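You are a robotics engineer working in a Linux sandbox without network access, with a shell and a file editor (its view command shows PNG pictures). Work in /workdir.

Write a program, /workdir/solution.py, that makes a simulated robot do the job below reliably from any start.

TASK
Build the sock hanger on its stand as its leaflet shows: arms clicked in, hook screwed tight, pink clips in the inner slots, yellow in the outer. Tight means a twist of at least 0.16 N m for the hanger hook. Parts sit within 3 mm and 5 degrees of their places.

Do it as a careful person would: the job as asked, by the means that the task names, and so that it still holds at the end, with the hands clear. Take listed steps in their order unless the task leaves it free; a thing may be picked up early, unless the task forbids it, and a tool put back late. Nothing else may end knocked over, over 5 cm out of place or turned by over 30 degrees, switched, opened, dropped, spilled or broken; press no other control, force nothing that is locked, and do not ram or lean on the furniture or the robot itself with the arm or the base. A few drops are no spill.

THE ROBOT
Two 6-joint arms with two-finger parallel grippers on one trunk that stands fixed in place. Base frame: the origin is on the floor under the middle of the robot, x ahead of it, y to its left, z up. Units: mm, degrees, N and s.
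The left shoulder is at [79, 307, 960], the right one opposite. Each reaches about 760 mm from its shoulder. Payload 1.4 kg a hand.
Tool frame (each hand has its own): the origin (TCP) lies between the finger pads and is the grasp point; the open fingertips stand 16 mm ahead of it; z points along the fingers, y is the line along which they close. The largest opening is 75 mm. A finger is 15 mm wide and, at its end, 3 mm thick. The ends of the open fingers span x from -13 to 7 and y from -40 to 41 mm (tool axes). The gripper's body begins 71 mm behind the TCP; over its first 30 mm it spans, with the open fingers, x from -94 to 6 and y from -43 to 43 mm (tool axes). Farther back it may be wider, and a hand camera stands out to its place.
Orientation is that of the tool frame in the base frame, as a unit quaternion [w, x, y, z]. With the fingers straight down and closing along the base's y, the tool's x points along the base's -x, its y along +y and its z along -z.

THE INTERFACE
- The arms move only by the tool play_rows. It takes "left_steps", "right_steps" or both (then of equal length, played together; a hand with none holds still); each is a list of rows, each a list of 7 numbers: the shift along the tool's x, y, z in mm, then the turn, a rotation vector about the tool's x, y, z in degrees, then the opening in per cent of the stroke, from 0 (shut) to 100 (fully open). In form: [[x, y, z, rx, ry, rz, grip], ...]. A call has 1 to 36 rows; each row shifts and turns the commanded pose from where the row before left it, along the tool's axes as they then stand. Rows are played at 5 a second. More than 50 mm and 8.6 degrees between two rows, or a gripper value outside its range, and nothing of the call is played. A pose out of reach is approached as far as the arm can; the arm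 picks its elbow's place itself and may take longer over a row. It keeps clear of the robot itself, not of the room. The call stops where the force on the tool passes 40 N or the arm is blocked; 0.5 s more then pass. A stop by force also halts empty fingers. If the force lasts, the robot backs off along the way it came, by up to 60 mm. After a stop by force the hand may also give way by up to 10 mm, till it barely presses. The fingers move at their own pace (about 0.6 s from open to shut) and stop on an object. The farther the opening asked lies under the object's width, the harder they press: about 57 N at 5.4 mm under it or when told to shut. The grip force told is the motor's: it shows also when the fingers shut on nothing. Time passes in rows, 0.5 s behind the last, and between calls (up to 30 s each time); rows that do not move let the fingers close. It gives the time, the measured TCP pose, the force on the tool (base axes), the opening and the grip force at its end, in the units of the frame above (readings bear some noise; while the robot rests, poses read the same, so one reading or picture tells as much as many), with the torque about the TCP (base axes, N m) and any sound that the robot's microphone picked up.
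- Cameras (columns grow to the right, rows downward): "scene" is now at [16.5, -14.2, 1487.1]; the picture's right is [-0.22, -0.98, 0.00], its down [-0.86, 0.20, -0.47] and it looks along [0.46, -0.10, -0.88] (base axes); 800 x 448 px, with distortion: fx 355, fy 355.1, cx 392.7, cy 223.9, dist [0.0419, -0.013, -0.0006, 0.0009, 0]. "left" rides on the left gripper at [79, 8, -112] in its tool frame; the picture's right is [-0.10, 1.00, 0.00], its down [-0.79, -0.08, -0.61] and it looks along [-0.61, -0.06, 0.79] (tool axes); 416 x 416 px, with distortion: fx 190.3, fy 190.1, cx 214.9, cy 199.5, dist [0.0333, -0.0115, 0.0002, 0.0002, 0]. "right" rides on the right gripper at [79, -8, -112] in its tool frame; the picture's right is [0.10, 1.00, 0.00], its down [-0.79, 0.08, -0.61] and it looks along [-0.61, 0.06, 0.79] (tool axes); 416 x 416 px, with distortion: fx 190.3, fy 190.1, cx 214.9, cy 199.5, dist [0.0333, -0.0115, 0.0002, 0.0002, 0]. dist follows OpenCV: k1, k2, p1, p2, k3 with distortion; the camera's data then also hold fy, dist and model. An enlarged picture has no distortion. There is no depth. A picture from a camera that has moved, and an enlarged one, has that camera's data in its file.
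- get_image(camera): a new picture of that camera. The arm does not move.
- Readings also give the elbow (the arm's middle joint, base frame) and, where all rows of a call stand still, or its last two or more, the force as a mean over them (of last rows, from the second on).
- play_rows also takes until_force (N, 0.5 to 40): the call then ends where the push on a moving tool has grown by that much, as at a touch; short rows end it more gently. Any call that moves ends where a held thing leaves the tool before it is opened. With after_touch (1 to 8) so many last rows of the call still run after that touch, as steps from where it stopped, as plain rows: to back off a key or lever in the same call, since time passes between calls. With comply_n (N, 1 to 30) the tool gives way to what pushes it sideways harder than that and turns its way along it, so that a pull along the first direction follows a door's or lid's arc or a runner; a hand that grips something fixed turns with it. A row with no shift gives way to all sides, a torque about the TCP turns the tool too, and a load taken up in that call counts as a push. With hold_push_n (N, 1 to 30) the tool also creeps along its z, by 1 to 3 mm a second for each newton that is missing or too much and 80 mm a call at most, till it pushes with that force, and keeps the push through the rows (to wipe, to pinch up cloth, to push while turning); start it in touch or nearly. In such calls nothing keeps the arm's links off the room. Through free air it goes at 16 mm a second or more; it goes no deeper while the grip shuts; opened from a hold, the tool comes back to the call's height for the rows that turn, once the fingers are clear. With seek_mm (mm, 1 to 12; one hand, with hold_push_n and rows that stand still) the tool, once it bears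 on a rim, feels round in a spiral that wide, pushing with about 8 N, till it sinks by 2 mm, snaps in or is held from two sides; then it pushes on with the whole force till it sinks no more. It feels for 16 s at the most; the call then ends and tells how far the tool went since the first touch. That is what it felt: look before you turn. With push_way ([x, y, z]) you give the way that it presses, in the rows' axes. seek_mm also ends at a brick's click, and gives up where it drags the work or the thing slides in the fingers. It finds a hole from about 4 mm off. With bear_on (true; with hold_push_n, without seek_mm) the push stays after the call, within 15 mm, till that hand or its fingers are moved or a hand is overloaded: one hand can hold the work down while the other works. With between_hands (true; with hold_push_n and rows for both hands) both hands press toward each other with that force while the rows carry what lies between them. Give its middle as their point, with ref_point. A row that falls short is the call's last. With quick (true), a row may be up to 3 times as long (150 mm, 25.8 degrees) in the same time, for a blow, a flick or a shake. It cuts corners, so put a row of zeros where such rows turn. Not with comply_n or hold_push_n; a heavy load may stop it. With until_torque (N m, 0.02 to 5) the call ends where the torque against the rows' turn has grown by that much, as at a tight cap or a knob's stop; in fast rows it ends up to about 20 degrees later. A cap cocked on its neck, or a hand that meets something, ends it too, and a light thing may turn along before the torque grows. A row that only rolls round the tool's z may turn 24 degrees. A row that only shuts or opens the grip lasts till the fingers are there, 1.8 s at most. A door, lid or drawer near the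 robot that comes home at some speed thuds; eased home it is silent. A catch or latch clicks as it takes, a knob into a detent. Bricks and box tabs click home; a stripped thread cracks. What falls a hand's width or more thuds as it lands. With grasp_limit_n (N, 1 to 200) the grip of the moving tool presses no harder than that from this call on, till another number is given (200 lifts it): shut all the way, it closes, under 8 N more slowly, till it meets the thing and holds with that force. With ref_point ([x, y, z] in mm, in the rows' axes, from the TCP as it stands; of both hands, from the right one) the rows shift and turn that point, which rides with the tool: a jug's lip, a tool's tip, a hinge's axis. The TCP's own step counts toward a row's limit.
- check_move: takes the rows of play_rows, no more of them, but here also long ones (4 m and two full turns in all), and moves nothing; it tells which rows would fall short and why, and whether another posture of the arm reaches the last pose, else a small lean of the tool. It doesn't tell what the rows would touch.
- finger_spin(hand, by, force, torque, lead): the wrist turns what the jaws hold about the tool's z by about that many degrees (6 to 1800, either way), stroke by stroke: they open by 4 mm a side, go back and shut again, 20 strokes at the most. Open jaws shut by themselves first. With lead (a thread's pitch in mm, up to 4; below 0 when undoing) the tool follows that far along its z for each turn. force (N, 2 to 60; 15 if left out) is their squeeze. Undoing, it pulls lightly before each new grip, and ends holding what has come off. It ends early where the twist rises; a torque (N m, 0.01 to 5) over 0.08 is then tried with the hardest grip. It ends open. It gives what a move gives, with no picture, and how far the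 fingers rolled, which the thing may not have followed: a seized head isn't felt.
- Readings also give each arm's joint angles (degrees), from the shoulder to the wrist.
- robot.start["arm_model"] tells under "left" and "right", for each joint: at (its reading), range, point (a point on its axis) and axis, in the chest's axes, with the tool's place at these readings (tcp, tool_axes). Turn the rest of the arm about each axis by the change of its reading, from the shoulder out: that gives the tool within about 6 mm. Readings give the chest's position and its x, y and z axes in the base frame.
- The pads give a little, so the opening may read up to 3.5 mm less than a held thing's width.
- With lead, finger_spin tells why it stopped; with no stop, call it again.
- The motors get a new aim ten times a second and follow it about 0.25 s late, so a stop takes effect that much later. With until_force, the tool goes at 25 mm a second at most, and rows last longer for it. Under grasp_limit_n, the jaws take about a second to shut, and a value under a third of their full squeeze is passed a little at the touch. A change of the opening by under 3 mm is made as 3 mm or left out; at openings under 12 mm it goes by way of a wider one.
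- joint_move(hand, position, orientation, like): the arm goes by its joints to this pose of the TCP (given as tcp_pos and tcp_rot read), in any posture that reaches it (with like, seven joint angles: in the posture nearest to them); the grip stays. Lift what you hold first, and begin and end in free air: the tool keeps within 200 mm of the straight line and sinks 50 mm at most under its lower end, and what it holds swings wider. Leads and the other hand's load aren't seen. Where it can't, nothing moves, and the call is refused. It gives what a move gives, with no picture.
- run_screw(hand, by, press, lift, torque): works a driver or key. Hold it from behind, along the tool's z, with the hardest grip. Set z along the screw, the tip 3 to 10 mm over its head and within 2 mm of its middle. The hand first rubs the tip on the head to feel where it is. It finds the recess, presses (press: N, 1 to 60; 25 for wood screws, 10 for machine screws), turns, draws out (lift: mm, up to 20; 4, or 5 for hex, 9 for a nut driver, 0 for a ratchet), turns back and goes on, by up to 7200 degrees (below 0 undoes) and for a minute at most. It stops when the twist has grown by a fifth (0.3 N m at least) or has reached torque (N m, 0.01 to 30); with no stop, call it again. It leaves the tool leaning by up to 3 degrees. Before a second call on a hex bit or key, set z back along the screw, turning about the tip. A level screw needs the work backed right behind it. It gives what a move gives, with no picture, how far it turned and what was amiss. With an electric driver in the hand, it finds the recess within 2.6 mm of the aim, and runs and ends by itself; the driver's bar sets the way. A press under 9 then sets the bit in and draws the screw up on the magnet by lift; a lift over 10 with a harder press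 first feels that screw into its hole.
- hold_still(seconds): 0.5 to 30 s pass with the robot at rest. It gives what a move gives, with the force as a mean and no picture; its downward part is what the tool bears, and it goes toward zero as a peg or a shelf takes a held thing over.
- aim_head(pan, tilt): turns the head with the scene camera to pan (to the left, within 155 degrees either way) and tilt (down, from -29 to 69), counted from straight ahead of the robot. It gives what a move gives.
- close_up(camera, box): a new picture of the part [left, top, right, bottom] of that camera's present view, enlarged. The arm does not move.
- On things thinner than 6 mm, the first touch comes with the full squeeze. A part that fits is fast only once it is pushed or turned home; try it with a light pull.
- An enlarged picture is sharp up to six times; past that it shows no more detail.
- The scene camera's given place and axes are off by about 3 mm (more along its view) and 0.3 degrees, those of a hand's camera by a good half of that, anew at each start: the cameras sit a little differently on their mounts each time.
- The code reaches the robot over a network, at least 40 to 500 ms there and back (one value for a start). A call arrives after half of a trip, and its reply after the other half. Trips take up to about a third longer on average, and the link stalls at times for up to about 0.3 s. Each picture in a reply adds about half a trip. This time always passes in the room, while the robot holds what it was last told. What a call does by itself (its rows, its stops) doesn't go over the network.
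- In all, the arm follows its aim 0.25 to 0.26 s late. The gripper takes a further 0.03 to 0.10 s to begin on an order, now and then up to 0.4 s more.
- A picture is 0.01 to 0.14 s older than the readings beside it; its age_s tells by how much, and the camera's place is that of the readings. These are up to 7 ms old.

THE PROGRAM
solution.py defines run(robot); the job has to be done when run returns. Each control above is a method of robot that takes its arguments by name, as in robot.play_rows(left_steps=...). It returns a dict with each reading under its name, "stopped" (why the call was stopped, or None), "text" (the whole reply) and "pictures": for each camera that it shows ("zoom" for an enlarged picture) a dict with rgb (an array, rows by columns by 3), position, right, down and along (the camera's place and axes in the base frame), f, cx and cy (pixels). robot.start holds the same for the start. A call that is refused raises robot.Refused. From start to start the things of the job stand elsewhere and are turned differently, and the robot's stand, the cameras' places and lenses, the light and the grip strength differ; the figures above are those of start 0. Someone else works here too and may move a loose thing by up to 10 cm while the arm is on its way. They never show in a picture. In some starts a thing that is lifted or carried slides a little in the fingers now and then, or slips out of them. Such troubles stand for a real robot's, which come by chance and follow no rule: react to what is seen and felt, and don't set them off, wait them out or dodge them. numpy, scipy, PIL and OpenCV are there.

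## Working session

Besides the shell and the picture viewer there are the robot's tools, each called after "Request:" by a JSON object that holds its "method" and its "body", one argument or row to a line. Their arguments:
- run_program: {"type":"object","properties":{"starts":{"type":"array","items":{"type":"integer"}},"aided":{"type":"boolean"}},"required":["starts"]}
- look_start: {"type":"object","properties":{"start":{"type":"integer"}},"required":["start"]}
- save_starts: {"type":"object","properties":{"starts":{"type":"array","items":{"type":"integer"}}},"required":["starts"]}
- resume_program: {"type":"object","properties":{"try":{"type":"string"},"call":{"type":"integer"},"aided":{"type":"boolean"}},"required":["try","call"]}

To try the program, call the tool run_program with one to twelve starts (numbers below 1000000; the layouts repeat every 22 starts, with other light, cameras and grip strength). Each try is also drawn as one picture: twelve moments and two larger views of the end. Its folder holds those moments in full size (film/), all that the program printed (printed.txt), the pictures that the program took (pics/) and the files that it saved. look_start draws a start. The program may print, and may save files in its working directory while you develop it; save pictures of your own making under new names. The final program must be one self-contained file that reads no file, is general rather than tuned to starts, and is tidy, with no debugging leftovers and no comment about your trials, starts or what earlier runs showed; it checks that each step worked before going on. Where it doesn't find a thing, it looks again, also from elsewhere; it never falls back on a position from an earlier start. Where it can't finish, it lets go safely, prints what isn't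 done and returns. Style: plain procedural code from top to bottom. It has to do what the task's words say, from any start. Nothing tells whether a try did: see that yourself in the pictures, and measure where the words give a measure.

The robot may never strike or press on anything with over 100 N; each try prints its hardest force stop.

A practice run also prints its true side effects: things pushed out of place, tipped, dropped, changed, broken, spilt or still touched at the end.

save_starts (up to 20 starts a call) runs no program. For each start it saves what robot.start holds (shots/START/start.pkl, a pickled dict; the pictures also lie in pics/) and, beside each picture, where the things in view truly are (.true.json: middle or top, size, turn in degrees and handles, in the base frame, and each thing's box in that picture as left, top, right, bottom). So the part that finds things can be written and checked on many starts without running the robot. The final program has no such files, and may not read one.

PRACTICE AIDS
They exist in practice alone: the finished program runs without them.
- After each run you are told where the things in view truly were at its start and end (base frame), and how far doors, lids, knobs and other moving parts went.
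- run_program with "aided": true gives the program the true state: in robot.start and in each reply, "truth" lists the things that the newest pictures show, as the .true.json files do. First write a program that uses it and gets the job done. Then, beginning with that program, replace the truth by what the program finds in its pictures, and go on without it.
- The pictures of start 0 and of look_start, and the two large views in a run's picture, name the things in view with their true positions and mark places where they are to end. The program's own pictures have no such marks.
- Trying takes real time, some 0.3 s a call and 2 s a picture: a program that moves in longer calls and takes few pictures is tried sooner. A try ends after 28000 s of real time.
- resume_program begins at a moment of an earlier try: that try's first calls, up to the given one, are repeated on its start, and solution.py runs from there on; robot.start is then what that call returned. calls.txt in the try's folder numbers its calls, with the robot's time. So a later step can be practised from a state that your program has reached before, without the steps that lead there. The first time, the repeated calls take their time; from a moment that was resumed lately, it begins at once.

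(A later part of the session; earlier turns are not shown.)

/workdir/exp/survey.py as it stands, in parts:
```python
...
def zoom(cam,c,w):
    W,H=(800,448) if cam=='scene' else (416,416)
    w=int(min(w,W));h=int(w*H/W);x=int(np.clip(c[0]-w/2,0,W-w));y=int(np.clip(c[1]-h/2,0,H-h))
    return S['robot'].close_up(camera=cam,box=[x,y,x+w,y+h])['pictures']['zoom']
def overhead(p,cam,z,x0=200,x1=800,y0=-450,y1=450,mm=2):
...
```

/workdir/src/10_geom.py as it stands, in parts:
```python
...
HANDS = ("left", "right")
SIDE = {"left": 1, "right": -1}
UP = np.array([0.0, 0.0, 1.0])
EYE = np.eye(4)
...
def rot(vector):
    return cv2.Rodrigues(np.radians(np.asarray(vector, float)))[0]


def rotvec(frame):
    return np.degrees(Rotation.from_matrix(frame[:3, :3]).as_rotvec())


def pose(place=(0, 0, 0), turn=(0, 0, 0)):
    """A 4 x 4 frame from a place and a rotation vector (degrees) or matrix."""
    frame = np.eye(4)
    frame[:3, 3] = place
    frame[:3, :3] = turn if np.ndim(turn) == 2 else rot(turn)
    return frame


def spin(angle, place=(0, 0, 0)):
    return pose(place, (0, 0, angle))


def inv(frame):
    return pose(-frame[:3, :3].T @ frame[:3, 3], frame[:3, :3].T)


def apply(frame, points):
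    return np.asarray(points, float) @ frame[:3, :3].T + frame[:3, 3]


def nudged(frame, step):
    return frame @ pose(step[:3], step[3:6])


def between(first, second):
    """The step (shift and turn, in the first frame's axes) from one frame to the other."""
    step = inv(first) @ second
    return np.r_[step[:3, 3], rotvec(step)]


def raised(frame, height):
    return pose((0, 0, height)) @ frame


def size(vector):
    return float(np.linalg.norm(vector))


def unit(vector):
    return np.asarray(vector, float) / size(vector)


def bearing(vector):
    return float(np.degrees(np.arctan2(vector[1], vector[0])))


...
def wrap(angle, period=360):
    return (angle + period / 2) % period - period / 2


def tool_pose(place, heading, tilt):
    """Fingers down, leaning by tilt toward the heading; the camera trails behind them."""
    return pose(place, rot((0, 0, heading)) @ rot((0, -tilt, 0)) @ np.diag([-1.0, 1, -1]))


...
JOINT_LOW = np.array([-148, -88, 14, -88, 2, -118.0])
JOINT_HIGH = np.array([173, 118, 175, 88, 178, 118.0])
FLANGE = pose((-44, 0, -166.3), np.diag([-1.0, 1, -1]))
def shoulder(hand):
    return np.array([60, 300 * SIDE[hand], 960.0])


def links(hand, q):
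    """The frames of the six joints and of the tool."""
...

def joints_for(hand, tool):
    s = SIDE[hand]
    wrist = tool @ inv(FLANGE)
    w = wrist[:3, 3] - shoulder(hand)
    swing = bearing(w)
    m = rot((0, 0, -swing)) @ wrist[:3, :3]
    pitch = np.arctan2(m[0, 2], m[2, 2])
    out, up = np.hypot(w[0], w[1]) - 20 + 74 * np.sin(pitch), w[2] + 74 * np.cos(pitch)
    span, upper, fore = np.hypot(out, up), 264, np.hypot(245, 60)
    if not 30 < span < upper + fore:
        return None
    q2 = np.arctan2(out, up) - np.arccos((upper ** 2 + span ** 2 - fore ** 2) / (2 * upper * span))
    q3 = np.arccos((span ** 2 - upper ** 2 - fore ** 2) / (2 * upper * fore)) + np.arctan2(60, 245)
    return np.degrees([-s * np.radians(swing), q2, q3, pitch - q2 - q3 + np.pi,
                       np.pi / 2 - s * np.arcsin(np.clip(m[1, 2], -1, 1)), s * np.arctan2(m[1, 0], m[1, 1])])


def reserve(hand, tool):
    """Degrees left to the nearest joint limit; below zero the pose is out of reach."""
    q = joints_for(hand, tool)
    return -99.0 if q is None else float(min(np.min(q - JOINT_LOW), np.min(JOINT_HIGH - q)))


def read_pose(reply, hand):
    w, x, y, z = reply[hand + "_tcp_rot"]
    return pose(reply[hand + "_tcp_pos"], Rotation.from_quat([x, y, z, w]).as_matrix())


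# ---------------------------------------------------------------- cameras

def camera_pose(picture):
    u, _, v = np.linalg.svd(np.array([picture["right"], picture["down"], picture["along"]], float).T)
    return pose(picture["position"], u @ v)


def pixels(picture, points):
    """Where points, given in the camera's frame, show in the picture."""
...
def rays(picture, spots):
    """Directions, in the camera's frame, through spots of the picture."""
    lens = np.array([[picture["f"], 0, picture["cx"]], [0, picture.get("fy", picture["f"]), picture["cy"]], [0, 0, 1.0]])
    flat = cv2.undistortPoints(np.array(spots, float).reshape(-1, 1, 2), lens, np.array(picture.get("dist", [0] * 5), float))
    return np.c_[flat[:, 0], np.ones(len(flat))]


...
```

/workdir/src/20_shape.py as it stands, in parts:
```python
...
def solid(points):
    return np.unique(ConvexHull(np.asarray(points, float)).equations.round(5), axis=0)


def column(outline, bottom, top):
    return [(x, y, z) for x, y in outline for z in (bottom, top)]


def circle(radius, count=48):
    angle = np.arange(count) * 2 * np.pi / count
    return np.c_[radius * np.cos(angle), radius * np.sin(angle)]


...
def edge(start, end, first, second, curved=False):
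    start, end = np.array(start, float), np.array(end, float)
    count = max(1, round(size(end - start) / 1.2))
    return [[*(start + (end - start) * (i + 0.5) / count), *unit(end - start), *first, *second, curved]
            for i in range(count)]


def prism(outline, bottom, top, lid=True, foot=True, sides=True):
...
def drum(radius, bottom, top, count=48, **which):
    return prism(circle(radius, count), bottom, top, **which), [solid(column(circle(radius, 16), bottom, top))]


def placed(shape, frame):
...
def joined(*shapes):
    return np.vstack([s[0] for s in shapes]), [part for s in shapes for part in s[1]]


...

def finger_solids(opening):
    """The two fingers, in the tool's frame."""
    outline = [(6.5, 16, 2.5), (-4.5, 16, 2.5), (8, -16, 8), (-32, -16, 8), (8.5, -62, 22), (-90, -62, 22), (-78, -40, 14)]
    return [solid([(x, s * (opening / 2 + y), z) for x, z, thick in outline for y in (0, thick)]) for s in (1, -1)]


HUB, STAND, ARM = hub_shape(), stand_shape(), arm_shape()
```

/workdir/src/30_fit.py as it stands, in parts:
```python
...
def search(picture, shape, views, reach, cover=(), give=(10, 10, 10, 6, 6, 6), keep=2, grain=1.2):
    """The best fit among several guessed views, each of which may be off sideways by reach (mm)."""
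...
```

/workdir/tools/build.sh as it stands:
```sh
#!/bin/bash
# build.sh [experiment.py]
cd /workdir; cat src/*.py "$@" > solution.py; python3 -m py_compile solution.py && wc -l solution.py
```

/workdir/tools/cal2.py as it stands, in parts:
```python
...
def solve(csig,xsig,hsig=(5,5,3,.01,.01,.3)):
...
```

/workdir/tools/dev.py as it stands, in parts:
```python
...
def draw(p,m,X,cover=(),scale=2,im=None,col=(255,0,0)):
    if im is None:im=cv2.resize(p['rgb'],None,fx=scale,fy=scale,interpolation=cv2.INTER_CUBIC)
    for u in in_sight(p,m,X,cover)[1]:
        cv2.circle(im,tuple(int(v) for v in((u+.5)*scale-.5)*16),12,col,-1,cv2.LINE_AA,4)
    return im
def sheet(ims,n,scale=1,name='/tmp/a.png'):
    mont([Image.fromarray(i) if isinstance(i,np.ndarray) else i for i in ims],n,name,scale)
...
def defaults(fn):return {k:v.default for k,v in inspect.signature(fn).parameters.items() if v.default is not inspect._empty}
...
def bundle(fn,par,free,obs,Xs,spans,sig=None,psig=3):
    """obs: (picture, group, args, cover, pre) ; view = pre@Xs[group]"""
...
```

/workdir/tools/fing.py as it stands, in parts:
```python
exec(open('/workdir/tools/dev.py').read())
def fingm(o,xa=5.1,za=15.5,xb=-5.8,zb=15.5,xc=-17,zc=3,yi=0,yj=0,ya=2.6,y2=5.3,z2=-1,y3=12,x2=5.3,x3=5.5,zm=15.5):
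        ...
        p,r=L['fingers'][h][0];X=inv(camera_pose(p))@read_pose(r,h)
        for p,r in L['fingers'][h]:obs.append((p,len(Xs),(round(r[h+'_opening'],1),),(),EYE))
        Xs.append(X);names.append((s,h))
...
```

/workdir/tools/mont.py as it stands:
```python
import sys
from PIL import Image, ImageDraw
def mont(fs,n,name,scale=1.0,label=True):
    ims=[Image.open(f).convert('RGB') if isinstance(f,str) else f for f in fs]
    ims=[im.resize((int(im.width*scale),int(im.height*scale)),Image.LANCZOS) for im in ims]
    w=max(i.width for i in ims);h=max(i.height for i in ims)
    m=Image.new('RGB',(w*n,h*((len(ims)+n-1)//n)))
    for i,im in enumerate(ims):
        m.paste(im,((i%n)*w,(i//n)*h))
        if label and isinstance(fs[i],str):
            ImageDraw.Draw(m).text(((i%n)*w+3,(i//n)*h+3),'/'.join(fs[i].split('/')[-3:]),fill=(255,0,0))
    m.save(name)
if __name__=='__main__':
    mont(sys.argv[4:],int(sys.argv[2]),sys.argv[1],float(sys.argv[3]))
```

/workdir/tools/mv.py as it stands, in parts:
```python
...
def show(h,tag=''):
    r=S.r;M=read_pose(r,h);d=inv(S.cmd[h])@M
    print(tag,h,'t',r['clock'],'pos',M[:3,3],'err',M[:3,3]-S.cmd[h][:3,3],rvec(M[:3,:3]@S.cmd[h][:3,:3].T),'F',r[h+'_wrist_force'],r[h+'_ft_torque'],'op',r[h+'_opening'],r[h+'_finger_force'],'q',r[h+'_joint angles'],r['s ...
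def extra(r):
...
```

View /tmp/a.png

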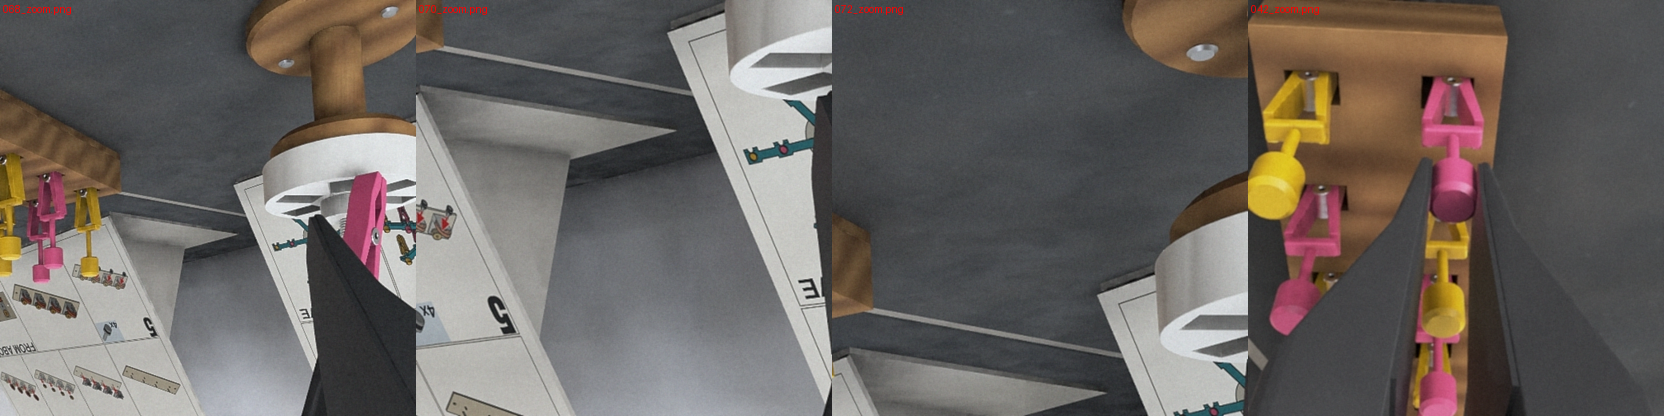

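View /tmp/b.png

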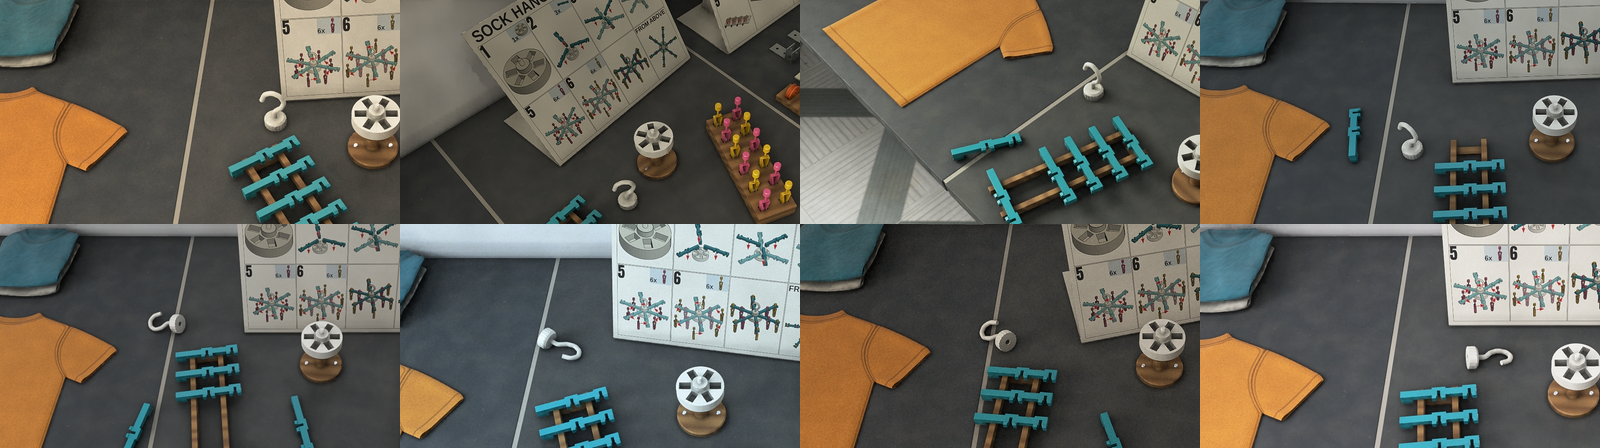

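```bash
cd /workdir/src; python3 - <<'E'
s=open('10_geom.py').read()
a=s.index('def joints_for');b=s.index('def read_pose')
s=s[:a]+'''def joints_for(hand, tool):
    """The joint angles for a pose; out of reach, the elbow's angle falls below its limit."""
    s = SIDE[hand]
    wrist = tool @ inv(FLANGE)
    w = wrist[:3, 3] - shoulder(hand)
    swing = bearing(w)
    m = rot((0, 0, -swing)) @ wrist[:3, :3]
    pitch = np.arctan2(m[0, 2], m[2, 2])
    out, up = np.hypot(w[0], w[1]) - 20 + 74 * np.sin(pitch), w[2] + 74 * np.cos(pitch)
    upper, fore = 264, np.hypot(245, 60)
    span = np.clip(np.hypot(out, up), 30, upper + fore - 1e-6)
    q2 = np.arctan2(out, up) - np.arccos((upper ** 2 + span ** 2 - fore ** 2) / (2 * upper * span))
    q3 = np.arccos((span ** 2 - upper ** 2 - fore ** 2) / (2 * upper * fore)) + np.arctan2(60, 245)
    return np.degrees([-s * np.radians(swing), q2, q3 - max(0, np.hypot(out, up) - span) / 50, pitch - q2 - q3 + np.pi,
                       np.pi / 2 - s * np.arcsin(np.clip(m[1, 2], -1, 1)), s * np.arctan2(m[1, 0], m[1, 1])])


def sag(hand, q):
    """How far the arm's own weight bends its joints."""
    frames = links(hand, q)
    masses = [(1.2, apply(frames[1], (0, 0, 140))), (1.0, apply(frames[2], (130, 0, 50))),
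              (0.4, apply(frames[3], (0, 0, -50))), (0.8, apply(frames[5], (0, 0, -60)))]
    bends = np.zeros(6)
    for j, axis, softness in ((1, 1, 0.04), (2, 1, 0.06), (3, 1, 0.53), (4, 0, 1.5 * SIDE[hand])):
        arm = sum(mass * (place - frames[j][:3, 3]) for mass, place in masses[j - 1:]) * 0.00981
        bends[j] = softness * (arm[0] * frames[j][1, axis] - arm[1] * frames[j][0, axis])
    return bends


'''+s[b:]
open('10_geom.py','w').write(s)
s=open('20_shape.py').read()
a=s.index('def finger_solids');b=s.index('HUB, STAND')
s=s[:a]+'''def finger_solids(opening):
    """The two fingers, in the tool's frame."""
    outline = [(5.5, 16, 2.8), (-6, 16, 2.8), (6, -11, 8), (-30, -11, 8), (8, -62, 26), (-90, -62, 26), (-75, -45, 18)]
    return [solid([(x, s * (opening / 2 + y), z) for x, z, thick in outline for y in (0, thick)]) for s in (1, -1)]


def fingertip_shape(opening):
    """The fingertips' outline as the hand's own camera sees it."""
    line = np.array([(-17.2, 0.06, 3.2), (-5.9, 0.12, 16), (5.1, 0.12, 15.65), (5.1, 2.8, 15.45), (5.1, 7.5, -10.8)])
    lines = [(line + (0, opening / 2, 0)) * (1, s, 1) for s in (1, -1)]
    return np.array([row for line in lines for a, b in zip(line, line[1:]) for row in edge(a, b, UP, -UP)]), []


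'''+s[b:]
open('20_shape.py','w').write(s)
E
cat > 40_move.py <<'E'

# ---------------------------------------------------------------- where the hands truly are
# Each arm's errors: six joint offsets, the shoulder's shift (3) and lean (2), the camera's turn (3).

USUAL_ERRORS = np.array([0, 0, 0, 0, 0, 0, 4.9, 0, -5.7, 0, -1.0, 0, 0, 0])
ERROR_SPREAD = np.array([1, 0.6, 0.7, 2.5, 1.5, 2.5, 8, 5, 3, 0.15, 0.3, 0.15, 0.15, 0.15])

now = {}


class Trouble(Exception):
    """A step that did not work out."""


def footing(hand, errors):
    return pose(shoulder(hand) + errors[6:9], (*errors[9:11], 0)) @ pose(-shoulder(hand))


def true_pose(hand, reading, errors=None):
    errors = now["errors"][hand] if errors is None else errors
    q = joints_for(hand, reading)
    return footing(hand, errors) @ links(hand, q + errors[:6] + sag(hand, q))[-1] @ inv(links(hand, q)[-1]) @ reading


def reading_for(hand, tool):
    """What the motors will read when the tool is truly at this pose."""
    errors = now["errors"][hand]
    tool = inv(footing(hand, errors)) @ tool
    q = joints_for(hand, tool)
    return links(hand, q - errors[:6] - sag(hand, q))[-1] @ inv(links(hand, q)[-1]) @ tool


def reserve(hand, tool):
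    """Degrees left to the nearest joint limit; below zero the pose is out of reach."""
    errors = now["errors"][hand]
    q = joints_for(hand, inv(footing(hand, errors)) @ tool) - errors[:6]
    return float(min(np.min(q - JOINT_LOW), np.min(JOINT_HIGH - q)))


def where(hand):
    return true_pose(hand, read_pose(now["reply"], hand))


def mount(hand, errors=None):
    """The hand's camera in its tool's frame."""
    return now["mount"][hand] @ pose(turn=(now["errors"][hand] if errors is None else errors)[11:14])


def learn_from(hand, fit):
    """Adds a sight of the hub to what is known of an arm's errors."""
    noise = np.linalg.inv(fit["info"] + 1e-6 * np.eye(6)) + np.diag([0.6, 0.6, 0.4, 0.07, 0.07, 0.12]) ** 2
    sights = now["sights"][hand]
    sights.append((read_pose(now["reply"], hand), fit["view"], now["hub"], np.linalg.cholesky(np.linalg.inv(noise)).T))

    def misses(errors):
        return np.concatenate([weigh @ between(view, inv(true_pose(hand, reading, errors) @ mount(hand, errors)) @ hub)
                               for reading, view, hub, weigh in sights])

    errors = now["errors"][hand]
    slopes = np.array([(misses(errors + d) - misses(errors)) / 0.01 for d in np.eye(14) * 0.01]).T
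    for _ in range(4):
        miss = misses(errors)
        trust = np.repeat(1 / (1 + (miss.reshape(-1, 6) ** 2).sum(1) / 25), 6) if len(sights) > 3 else np.ones(len(miss))
        errors = errors - np.linalg.solve(slopes.T @ (slopes * trust[:, None]) + np.diag(ERROR_SPREAD ** -2.0),
                                          slopes.T @ (trust * miss) + (errors - USUAL_ERRORS) / ERROR_SPREAD ** 2)
    now["errors"][hand] = errors


# ---------------------------------------------------------------- moving

def opening(hand):
    return now["reply"][hand + "_opening"]


def force(hand):
    return np.array(now["reply"][hand + "_wrist_force"], float)


def play(hand, steps, **options):
    """Plays steps (tool axes) and tells whether all of them were played."""
    rows = [[*map(float, step), float(np.clip(now["width"][hand] / 0.75, 0, 100))] for step in steps]
    for i in range(0, len(rows), 36):
        now["reply"] = now["robot"].play_rows(**{hand + "_steps": rows[i:i + 36]}, **options)
        if now["reply"]["stopped"]:
            return False
    return True


def steps_along(start, poses, pace, turn):
    steps = []
    for end in poses:
        whole = between(start, end)
        count = max(1, int(np.ceil(max(size(whole[:3]) / pace, size(whole[3:]) / turn))))
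        frames = [nudged(start, whole * i / count) for i in range(count + 1)]
        steps += [between(a, b) for a, b in zip(frames, frames[1:])]
        start = end
    return steps


def move(hand, *poses, pace=40, turn=8, rest=1, **options):
    """Takes the tool through true poses, reckoned from where it stands."""
    steps = steps_along(read_pose(now["reply"], hand), [reading_for(hand, p) for p in poses], pace, turn)
    return play(hand, steps + [np.zeros(6)] * rest, **options)


def settle(hand, target, within=0.6, tries=5):
    """In free air: works off what the soft joints leave between the tool and its target."""
    for _ in range(tries):
        miss = between(where(hand), target)
        if size(miss[:3]) < within and size(miss[3:]) < within:
            break
        move(hand, target, pace=20)


def set_width(hand, width, rest=4, **options):
    now["width"][hand] = width
    play(hand, [np.zeros(6)] * rest, **options)


# ---------------------------------------------------------------- looking

def close_up(camera, points, margin=6):
    """An enlarged picture that holds points given in the camera's frame."""
    lens = now["lens"][camera]
    frame = np.array(lens["rgb"].shape[1::-1], float)
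    spots = pixels(lens, points[points[:, 2] > 20]).clip(0, frame)
    box = frame * np.clip(np.max((np.ptp(spots, axis=0) + 2 * margin) / frame), 1 / 6, 1)
    corner = np.clip((spots.min(0) + spots.max(0) - box) / 2, 0, frame - box)
    return now["robot"].close_up(camera=camera, box=[int(round(v)) for v in (*corner, *(corner + box))])["pictures"]["zoom"]


def eye_of(camera):
    return now["scene"] if camera == "scene" else where(camera) @ mount(camera)


def own_fingers(hand):
    return [part @ mount(hand) for part in finger_solids(opening(hand))]

E
cat > 50_start.py <<'E'

# ---------------------------------------------------------------- getting ready

TABLE, HUB_TOP = 716.7, 806.0


def rest_pose(hand):
    return tool_pose((250, 480 * SIDE[hand], 1010), 10 * SIDE[hand], 10)


def overhead(picture, height, cell):
    """The scene picture redrawn as a plan of the level at this height; rows run along x."""
    x, y = np.meshgrid(np.arange(150, 850, cell), np.arange(-520, 520, cell), indexing="ij")
    spots = pixels(picture, apply(inv(now["scene"]), np.c_[x.ravel(), y.ravel(), np.full(x.size, height)]))
    spots = spots.reshape(*x.shape, 2).astype(np.float32)
    return cv2.remap(picture["rgb"], spots[..., 0], spots[..., 1], cv2.INTER_LINEAR), np.dstack([x, y])


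def find_hub(picture):
    plan, places = overhead(picture, HUB_TOP, 2.0)
    x, y = np.meshgrid(np.arange(-22, 23) * 2.0, np.arange(-22, 23) * 2.0, indexing="ij")
    scores = []
    for yaw in range(0, 60, 10):
        angle, radius = np.radians(wrap(np.degrees(np.arctan2(y, x)) - yaw, 60)), np.hypot(x, y)
        face = (radius < 38) & ~((abs(radius * np.cos(angle) - 24) < 9.3) & (abs(radius * np.sin(angle)) < 6.4))
        scores.append(cv2.matchTemplate(plan.min(2).astype(np.float32), cv2.GaussianBlur(face.astype(np.float32), (0, 0), 1),
                                        cv2.TM_CCOEFF_NORMED))
    scores, shape = np.array(scores), joined(HUB, STAND)
    for _ in range(4):
        k, i, j = np.unravel_index(scores.argmax(), scores.shape)
        scores[:, max(0, i - 15):i + 15, max(0, j - 15):j + 15] = -1
        view = inv(now["scene"]) @ spin(10 * k, (*places[i + 22, j + 22], HUB_TOP))
        fit = search(close_up("scene", apply(view, shape[0][:, :3])), shape, [view, view @ spin(5), view @ spin(-5)], 10,
                     give=(10, 10, 0.01, 0.01, 0.01, 6))
        hub = now["scene"] @ fit["view"]
        if fit["share"] > 0.55:
            way = hub[:3, 3] - now["scene"][:3, 3]
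            return spin(bearing(hub[:3, 0]), hub[:3, 3] + way * (HUB_TOP - hub[2, 3]) / way[2])
    raise Trouble("the hub was not found")


def find_mount(hand):
    """Finds where the hand's camera sits from its picture of the open fingertips against the wall."""
    given = now["mount"][hand]
    for heading, tilt in ((0, 55), (-25, 62), (-10, 30)):
        move(hand, tool_pose((330, 480 * SIDE[hand], 1030), heading * SIDE[hand], tilt), rest=2)
        shape = fingertip_shape(opening(hand))
        picture = close_up(hand, apply(inv(given), shape[0][:, :3]), 12)
        fit = search(picture, shape, [pose((0, 0, d)) @ inv(given) for d in (-6, -3, 0, 3, 6)], 6,
                     give=(4, 4, 4, 0.05, 0.05, 0.05), grain=0.6)
        if fit["share"] > 0.8:
            now["mount"][hand] = pose(inv(fit["view"])[:3, 3], given[:3, :3])
            return


def sight_hub(hand, reach, shape, cover=()):
    """Fits the hub in the hand's camera, where it may be off by reach (mm)."""
    view = inv(eye_of(hand)) @ now["hub"]
    picture = close_up(hand, apply(view, shape[0][:, :3]), 4 + reach * now["lens"][hand]["f"] / view[2, 3])
    give = np.array([1, 1, 1, 0.4, 0.4, 0.4]) * min(reach, 10)
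    return search(picture, shape, [view], reach, own_fingers(hand) + list(cover), give)


def learn_arm(hand):
    """Views the hub from several postures to learn how the arm truly stands."""
    hub, shape = now["hub"][:3, 3], joined(HUB, STAND)
    outward = bearing(hub - shoulder(hand))
    for around, back, height, swing, tilt in ((0, 130, 130, 0, 20), (0, 70, 90, 25, 30), (25, 150, 90, 45, 0), (50, 100, 110, -10, 10),
                                              (-20, 90, 90, -20, 45), (-25, 160, 80, -45, -5), (-50, 110, 110, 5, 20)):
        way = outward + around
        target = tool_pose(hub + rot((0, 0, way)) @ (-back, 0, height), way + swing, tilt)
        while reserve(hand, target) < 8:
            target = pose(rot((0, 0, outward)) @ (-10, 0, 0)) @ target
        move(hand, target, rest=2)
        for reach in ((45, 4) if len(now["sights"][hand]) < 1 else (15,) if len(now["sights"][hand]) < 3 else (8,)):
            fit = sight_hub(hand, reach, shape)
            if fit["share"] > 0.65:
                learn_from(hand, fit)
    if len(now["sights"][hand]) < 4:
        raise Trouble("the %s hand's camera does not make out the hub" % hand)
    move(hand, rest_pose(hand))


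def get_ready(robot):
    start = robot.start
    now.update(robot=robot, reply=start, lens=start["pictures"], width={h: 75 for h in HANDS}, sights={h: [] for h in HANDS},
               errors={h: USUAL_ERRORS for h in HANDS},
               mount={h: inv(read_pose(start, h)) @ camera_pose(start["pictures"][h]) for h in HANDS})
    for hand in HANDS:
        find_mount(hand)
        move(hand, rest_pose(hand))
    now["reply"] = robot.aim_head(pan=0, tilt=55)
    picture = robot.get_image(camera="scene")["pictures"]["scene"]
    now["scene"] = camera_pose(picture)
    now["hub"] = find_hub(picture)
    for hand in HANDS:
        learn_arm(hand)

E
cat > ../exp/common.py <<'E'
import pickle,os,time
np.set_printoptions(precision=2,suppress=True,linewidth=170)
def extra(r):
    return [l for l in r['text'].split('\n') if l and not l.startswith(('left_','right_','clock','chest','head','left joints','right joints'))]
def show(h,tag='',T=None):
    r=now['reply'];W=where(h)
    print(tag,h[0],'t',r['clock'],W[:3,3],'' if T is None else np.r_[W[:3,3]-T[:3,3],rotvec(W@inv(T))],'F',force(h),r[h+'_ft_torque'],'op',opening(h),r[h+'_finger_force'],r['stopped'] or '',extra(r) or '')
def save(name):
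    pickle.dump({k:v for k,v in now.items() if k!='robot'},open('/workdir/exp/'+name+'.pkl','wb'))
def load(robot,name):
    now.update(pickle.load(open('/workdir/exp/'+name+'.pkl','rb')));now.update(robot=robot,reply=robot.start)
shots=[]
def snap(cam,P,r,tag=''):
    C=eye_of(cam);pts=apply(inv(C),np.array(P,float)+np.vstack([np.eye(3),-np.eye(3)])*r)
    p=close_up(cam,pts,2);shots.append((tag,p,C,{h:(where(h),opening(h)) for h in HANDS},cam))
    pickle.dump(shots,open('shots.pkl','wb'));return p
E
cat > ../exp/m1.py <<'E'
def run(robot):
    get_ready(robot);save('s7');print(now['reply']['clock'],now['hub'][:3,3],now['errors'])
    for h in HANDS:print([between(v,inv(true_pose(h,r)@mount(h))@hb)[:3].round(1).tolist() for r,v,hb,w in now['sights'][h]])
    K=np.array([472,140,750.]);snap('scene',K,60,'hook')
    h='left'
    for hd,tilt,back,z in((-20,40,40,830),(-70,40,40,830),(20,40,40,830),(-100,40,30,830),(-20,0,-20,850)):
        T=tool_pose(K*[1,1,0]+rot((0,0,hd))@(-back,0,z),hd,tilt);print(reserve(h,T))
        move(h,raised(T,40),T,rest=2);show(h,'',T);settle(h,T);show(h,'',T);snap(h,K,45,'hook')
    move(h,raised(T,100),rest_pose(h))
    h='right';T=tool_pose((424,-115,812+3),22,0);now['width'][h]=35
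    move(h,raised(T,100),raised(T,30));settle(h,raised(T,30));snap(h,(424,-115,780),35,'block')
    move(h,T,pace=10);settle(h,T);snap(h,(424,-115,790),25,'block');set_width(h,0);show(h,'',T)
    move(h,raised(T,120),pace=25);snap(h,where(h)[:3,3]-[0,0,35],40,'held')
    P=np.array([400,-40,980.])
    for hd in(20,60,100,-25):
        move('right',tool_pose(P,hd,0))
        U=tool_pose(P+rot((0,0,-50))@(-60,0,-15),-50,50);move('left',pose((-40,40,0))@U,U,rest=2)
        snap('left',P-[0,0,45],45,'clip');snap('left',P-[0,0,25],20,'clip')
        move('left',pose((-40,40,0))@U)
E
../tools/build.sh exp/common.py exp/m1.py
```

```text
670 solution.py
```

Request:
{"method": "run_program", "body": {
  "starts": [7]
}}

```text
start 7: the program ran to its end; ended at 127 s after 104 calls; force stops 0; side effects: sh pink0 is still touched; picture: runs/013_start7/film.png
truly, at the start (base frame, mm): hanger arm middle [244.0, 93.0, 738.0], turned -41.0 degrees; pink hanger clip middle [424.0, -115.0, 769.0], turned -68.0 degrees; yellow hanger clip middle [441.0, -156.0, 769.0], turned -68.0 degrees; hanger arm middle [275.0, 129.0, 738.0], turned -41.0 degrees; pink hanger clip middle [482.0, -139.0, 769.0], turned -68.0 degrees; yellow hanger clip middle [465.0, -99.0, 769.0], turned -68.0 degrees; hanger arm middle [307.0, 165.0, 738.0], turned -41.0 degrees; pink hanger clip middle [506.0, -82.0, 769.0], turned -68.0 degrees; yellow hanger clip middle [522.0, -123.0, 769.0], turned -68.0 degrees; hanger arm middle [338.0, 201.0, 738.0], turned -41.0 degrees; pink hanger clip middle [563.0, -106.0, 769.0], turned -68.0 degrees; yellow hanger clip middle [546.0, -65.0, 769.0], turned -68.0 degrees; hanger arm middle [370.0, 237.0, 738.0], turned -41.0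 degrees; pink hanger clip middle [587.0, -48.0, 769.0], turned -68.0 degrees; yellow hanger clip middle [604.0, -89.0, 769.0], turned -68.0 degrees; hanger arm middle [402.0, 273.0, 738.0], turned -41.0 degrees
truly, at the end (base frame, mm): hanger arm middle [244.0, 93.0, 738.0], turned -41.0 degrees; pink hanger clip middle [416.0, -44.0, 916.0], turned -68.0 degrees; yellow hanger clip middle [441.0, -156.0, 769.0], turned -68.0 degrees; hanger arm middle [275.0, 129.0, 738.0], turned -41.0 degrees; pink hanger clip middle [482.0, -139.0, 769.0], turned -68.0 degrees; yellow hanger clip middle [465.0, -99.0, 769.0], turned -68.0 degrees; hanger arm middle [307.0, 165.0, 738.0], turned -41.0 degrees; pink hanger clip middle [506.0, -82.0, 769.0], turned -68.0 degrees; yellow hanger clip middle [522.0, -123.0, 769.0], turned -68.0 degrees; hanger arm middle [338.0, 201.0, 738.0], turned -41.0 degrees; pink hanger clip middle [563.0, -106.0, 769.0], turned -68.0 degrees; yellow hanger clip middle [546.0, -65.0, 769.0], turned -68.0 degrees; hanger arm middle [370.0, 237.0, 738.0], turned -41.0 degrees; pink hanger clip middle [587.0, -48.0, 769.0], turned -68.0 degrees; yellow hanger clip middle [604.0, -89.0, 769.0], turned -68.0 degrees; hanger arm middle [402.0, 273.0, 738.0], turned -41.0 degrees
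57.0 [547.97  92.61 806.  ] {'left': array([ 0.61,  0.62, -0.54,  3.03,  0.9 , -2.41, 11.71, -1.82, -7.4 ,  0.03, -0.97,  0.04, -0.1 , -0.09]), 'right': array([-0.66,  1.05, -1.2 ,  4.47, -0.4 , -1.08, 12.12, -1.68, -7.65, -0.01, -0.75, -0.08,  0.1 , -0.07])}
[[-0.3, -0.5, 0.0], [-0.4, -0.4, 0.0], [-0.3, -0.1, 0.2], [-0.9, -0.7, 0.2], [0.5, 0.8, -0.1], [0.5, -0.1, -0.1], [0.6, 1.1, 0.4], [0.0, 0.3, -0.0]]
[[0.5, 0.3, 0.2], [0.2, 0.0, 0.4], [-0.5, 0.9, 0.2], [0.5, -1.5, -0.2], [-1.0, 0.4, -0.9], [0.7, -0.2, 0.3], [-0.0, 0.9, 1.6], [-0.6, -1.4, -0.9]]
42.49642766390102
 l t 60.5 [435.9  153.79 829.77] [ 1.49  0.11 -0.23 -0.06  0.22  0.18] F [0.1 0.2 2.2] [-0.01, 0.04, 0.0] op 75.0 0.1  
 l t 62.5 [434.03 153.73 829.78] [-0.39  0.05 -0.22 -0.02  0.2   0.07] F [ 2.9  0.1 -1.5] [0.0, 0.01, -0.01] op 75.0 0.0  
52.413404162800276
 l t 65.3 [458.42 177.4  832.9 ] [ 0.1  -0.18  2.9   0.23 -0.48  0.1 ] F [-0.7  0.1  2.9] [-0.02, 0.02, 0.06] op 75.0 0.1  
 l t 68.3 [458.13 177.19 829.98] [-0.19 -0.4  -0.02 -0.04  0.09 -0.12] F [ 2.9 -0.3 -0.4] [0.02, 0.0, 0.02] op 75.0 0.1  
56.4268030849676
 l t 72.1 [432.34 127.26 831.25] [-2.07  0.94  1.25 -0.23  0.21 -0.39] F [-0.2  0.2  1.7] [-0.03, 0.03, -0.03] op 75.0 0.0  
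 l t 77.1 [433.63 127.73 829.68] [-0.78  1.42 -0.32  0.16  0.27  0.21] F [ 3.7 -4.  -0.9] [0.01, 0.03, 0.06] op 75.0 0.1  
27.386865265959713
 l t 81.5 [475.73 168.31 833.85] [-1.48 -1.23  3.85 -0.21 -0.02 -0.13] F [-0.5 -0.4  1.1] [-0.01, 0.05, -0.02] op 75.0 0.1  
 l t 85.5 [477.43 169.7  829.59] [ 0.22  0.15 -0.41  0.17  0.22  0.11] F [-4.4  0.2  0.6] [0.03, -0.01, 0.04] op 75.0 0.1  
15.96706483236963
 l t 89.2 [489.57 133.16 847.09] [-1.23  0.   -2.91 -0.19  0.69 -0.36] F [ 9.8 -3.2 -0.2] [-0.04, 0.03, -0.03] op 75.0 0.1  
 l t 91.3 [490.32 132.87 850.13] [-0.48 -0.29  0.13  0.29 -0.08  0.1 ] F [ 7.9 -2.8 -0.2] [0.02, 0.01, -0.06] op 75.0 0.1  
 r t 107.5 [ 424.96 -114.87  815.79] [ 0.96  0.13  0.79  0.03 -0.08 -0.24] F [ 0.  -1.2 -0.8] [0.02, -0.01, 0.02] op 11.5 51.7
```

```bash
cd /workdir; cat > /tmp/t.py <<'E'
exec(open('/workdir/tools/dev.py').read())
S=pickle.load(open(sys.argv[1]+'/shots.pkl','rb'));idx=eval(sys.argv[2]) if len(sys.argv)>2 else range(len(S))
ims=[]
for i in idx:
    im=S[i][1]['rgb'].copy()
    if im.shape[1]>416:im=im[16:432,192:608].copy()
    cv2.putText(im,f'{i} {S[i][0]}',(3,14),0,.5,(255,0,0));ims.append(im)
sheet(ims,int(sys.argv[3]) if len(sys.argv)>3 else 4,float(sys.argv[4]) if len(sys.argv)>4 else 1)
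E
cp /tmp/t.py tools/shots.py; python3 tools/shots.py runs/013_start7 "[0,1,2,3,4,5,6,8,9,11,13,15]"
```

```text
(no output)
```

View /tmp/a.png

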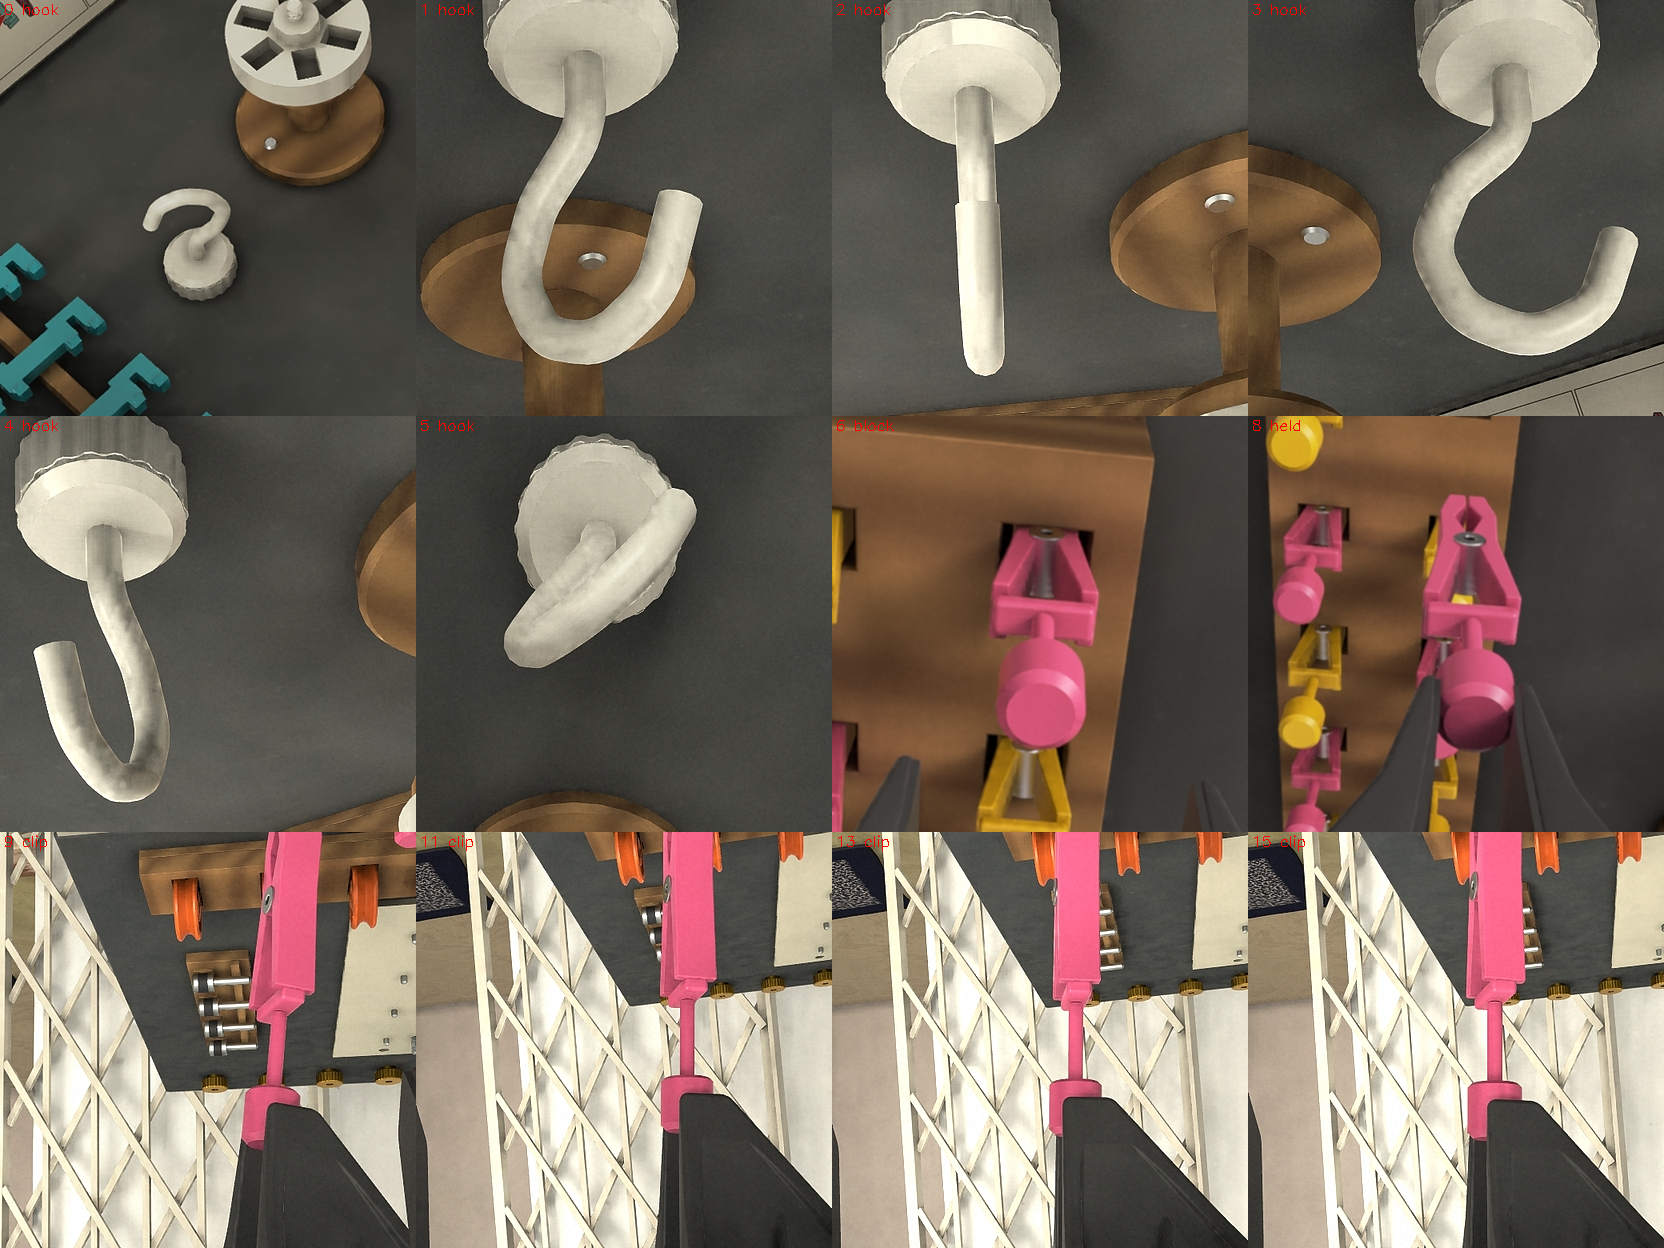

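```bash
cd /workdir; tail -22 runs/013_start7/calls.txt | cut -c1-260; python3 - <<'E'
exec(open('/workdir/tools/dev.py').read())
S=pickle.load(open('/workdir/runs/013_start7/shots.pkl','rb'))
for i in(8,9,11,13,15):print(i,[(T[:3,3],bearing(-T[:3,0])) for T,o in S[i][3].values()])
E
```

```text
83 109.2 s play_rows
84 109.4 s close_up
85 110.6 s play_rows
86 113.4 s play_rows
87 113.5 s close_up
88 113.7 s close_up
89 114.9 s play_rows
90 115.7 s play_rows
91 117.3 s play_rows
92 117.4 s close_up
93 117.6 s close_up
94 118.8 s play_rows
95 119.8 s play_rows
96 121.4 s play_rows
97 121.5 s close_up
98 121.7 s close_up
99 122.9 s play_rows
100 124.0 s play_rows
101 125.6 s play_rows
102 125.7 s close_up
103 125.8 s close_up
104 127.0 s play_rows
8 [(array([520.97, 120.54, 904.73]), -19.907336093067617), (array([ 424.92, -114.02,  936.63]), 21.987978862278574)]
9 [(array([338.45,  15.6 , 983.88]), -46.124724605986614), (array([424.37, -49.57, 964.15]), 20.97909424010036)]
11 [(array([362.04,   3.96, 965.41]), -50.86834166921662), (array([421.01, -50.49, 962.03]), 24.2573700725896)]
13 [(array([360.22,   6.71, 966.22]), -50.07266594119561), (array([414.71, -52.23, 962.36]), 31.829257277717918)]
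15 [(array([361.46,   6.86, 964.82]), -49.91372487783012), (array([411.87, -49.04, 964.26]), 21.664777929947036)]
```

```bash
cd /workdir; cat > tools/hookfit.py <<'E'
exec(open('/workdir/tools/dev.py').read())
S=pickle.load(open('/workdir/runs/013_start7/shots.pkl','rb'))
def tri(obs):
    o=least_squares(lambda P:np.concatenate([pixels(S[i][1],apply(inv(S[i][2]),P))[0]-np.array(u) for i,u in obs]),[470,140,750]);return o.x
base=tri([(1,(167,60)),(2,(140,92)),(3,(262,70)),(4,(104,112))]);end=tri([(1,(264,195)),(2,(146,203)),(3,(370,232)),(4,(54,230))]);print(base,end)
W=spin(bearing(end-base),(*base[:2],716.7))
def onplane(i,us):
    V=inv(W)@S[i][2];d=rays(S[i][1],us)@V[:3,:3].T;return (V[:3,3]-d*(V[1,3]/d[:,1:2]))[:,[0,2]]
line=onplane(3,[(262,70),(262,120),(250,145),(205,185),(186,240),(196,292),(235,325),(280,335),(325,320),(355,285),(370,232)]);print(line)
def tube(line,r,n=16):
    rows=[];sol=[]
    for a,b in zip(line,line[1:]):
        d=unit(b-a);F=pose(a,np.c_[np.cross((0,1,0),d),(0,1,0),d])
        e,s=placed(drum(r,0,size(b-a),n,lid=False,foot=False),F);rows.append(e);sol+=s
    return np.vstack(rows),sol
def hookm(R=16.8,h=12,R2=14,h2=15,r=3,zs=25,xk=-2.5,zk=31,zc=52,Rl=17,a0=222,a1=-15,xc=0,Rc=16.3):
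    ang=np.radians(np.linspace(a0,a1,11))
    line=np.array([(0,0,h2),(0,0,zs),(xk,0,zk)]+[(xc+Rl*np.cos(a),0,zc+Rl*np.sin(a)) for a in ang])
    top=prism(circle(R2),h,h2,foot=False,sides=False);top[:,9:12]=(top[:,9:12]+UP)/2**.5
    return joined(drum(R,0,h),(top,[solid(column(circle(R2,16),0,h2))]),tube(line,r))
par=defaults(hookm)
if len(sys.argv)>1:
  par.update(eval(sys.argv[1]))
  obs=[(S[i][1],i,(),(),EYE) for i in range(6)];Xs=[search(S[i][1],hookm(**par),[inv(S[i][2])@W],4,give=(2,2,2,.3,.3,3))['view'] for i in range(6)]
  for it in range(2):par,Xs,D=bundle(hookm,par,list(par),obs,Xs,(12,8,6,4,3,2),[[1,1,1,.3,.3,2]]*6,psig=4)
  for i in range(6):w=S[i][2]@Xs[i];print(w[:3,3],rotvec(w))
  sheet([draw(S[i][1],hookm(**par),Xs[i])[:832,-832 if i else 400:][:,:832] for i in range(6)],3,.6)
E
python3 tools/hookfit.py
```

```text
[454.24 145.64 730.48] [449.66 163.89 769.34]
[[ -0.31  14.36]
 [ -1.16  26.25]
 [ -4.01  31.97]
 [-13.66  40.71]
 [-18.1   52.75]
 [-16.75  64.06]
 [ -9.62  71.38]
 [ -1.09  73.9 ]
 [  7.89  71.19]
 [ 14.43  64.06]
 [ 18.52  52.67]]
```

```bash
cd /workdir; python3 tools/hookfit.py "dict(zc=55,Rl=18.5,a0=228,a1=-8,zs=25,zk=31,xk=-3.3,h=11.5,h2=14,R=16.5)"
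```

```text
[454.24 145.64 730.48] [449.66 163.89 769.34]
[[ -0.31  14.36]
 [ -1.16  26.25]
 [ -4.01  31.97]
 [-13.66  40.71]
 [-18.1   52.75]
 [-16.75  64.06]
 [ -9.62  71.38]
 [ -1.09  73.9 ]
 [  7.89  71.19]
 [ 14.43  64.06]
 [ 18.52  52.67]]
{'R': 18.42, 'h': 12.88, 'R2': 15.35, 'h2': 15.86, 'r': 4.03, 'zs': 26.18, 'xk': -1.47, 'zk': 30.28, 'zc': 54.96, 'Rl': 18.24, 'a0': 223.55, 'a1': -3.69, 'xc': 0.23, 'Rc': 16.3} share 0.7
{'R': 18.42, 'h': 13.34, 'R2': 15.36, 'h2': 16.33, 'r': 4.04, 'zs': 26.56, 'xk': -1.41, 'zk': 30.59, 'zc': 55.78, 'Rl': 17.86, 'a0': 221.88, 'a1': 1.79, 'xc': -0.06, 'Rc': 16.3} share 0.72
[451.72 145.71 717.28] [  0.61   0.28 101.76]
[453.73 144.85 716.68] [  0.12  -0.04 102.57]
[453.73 146.42 716.56] [ -0.    -0.07 102.54]
[453.91 144.9  716.73] [ -0.03   0.02 101.3 ]
[453.61 147.79 715.69] [  0.11  -0.16 102.61]
[454.42 144.57 716.89] [ -0.3   -0.12 102.41]
```

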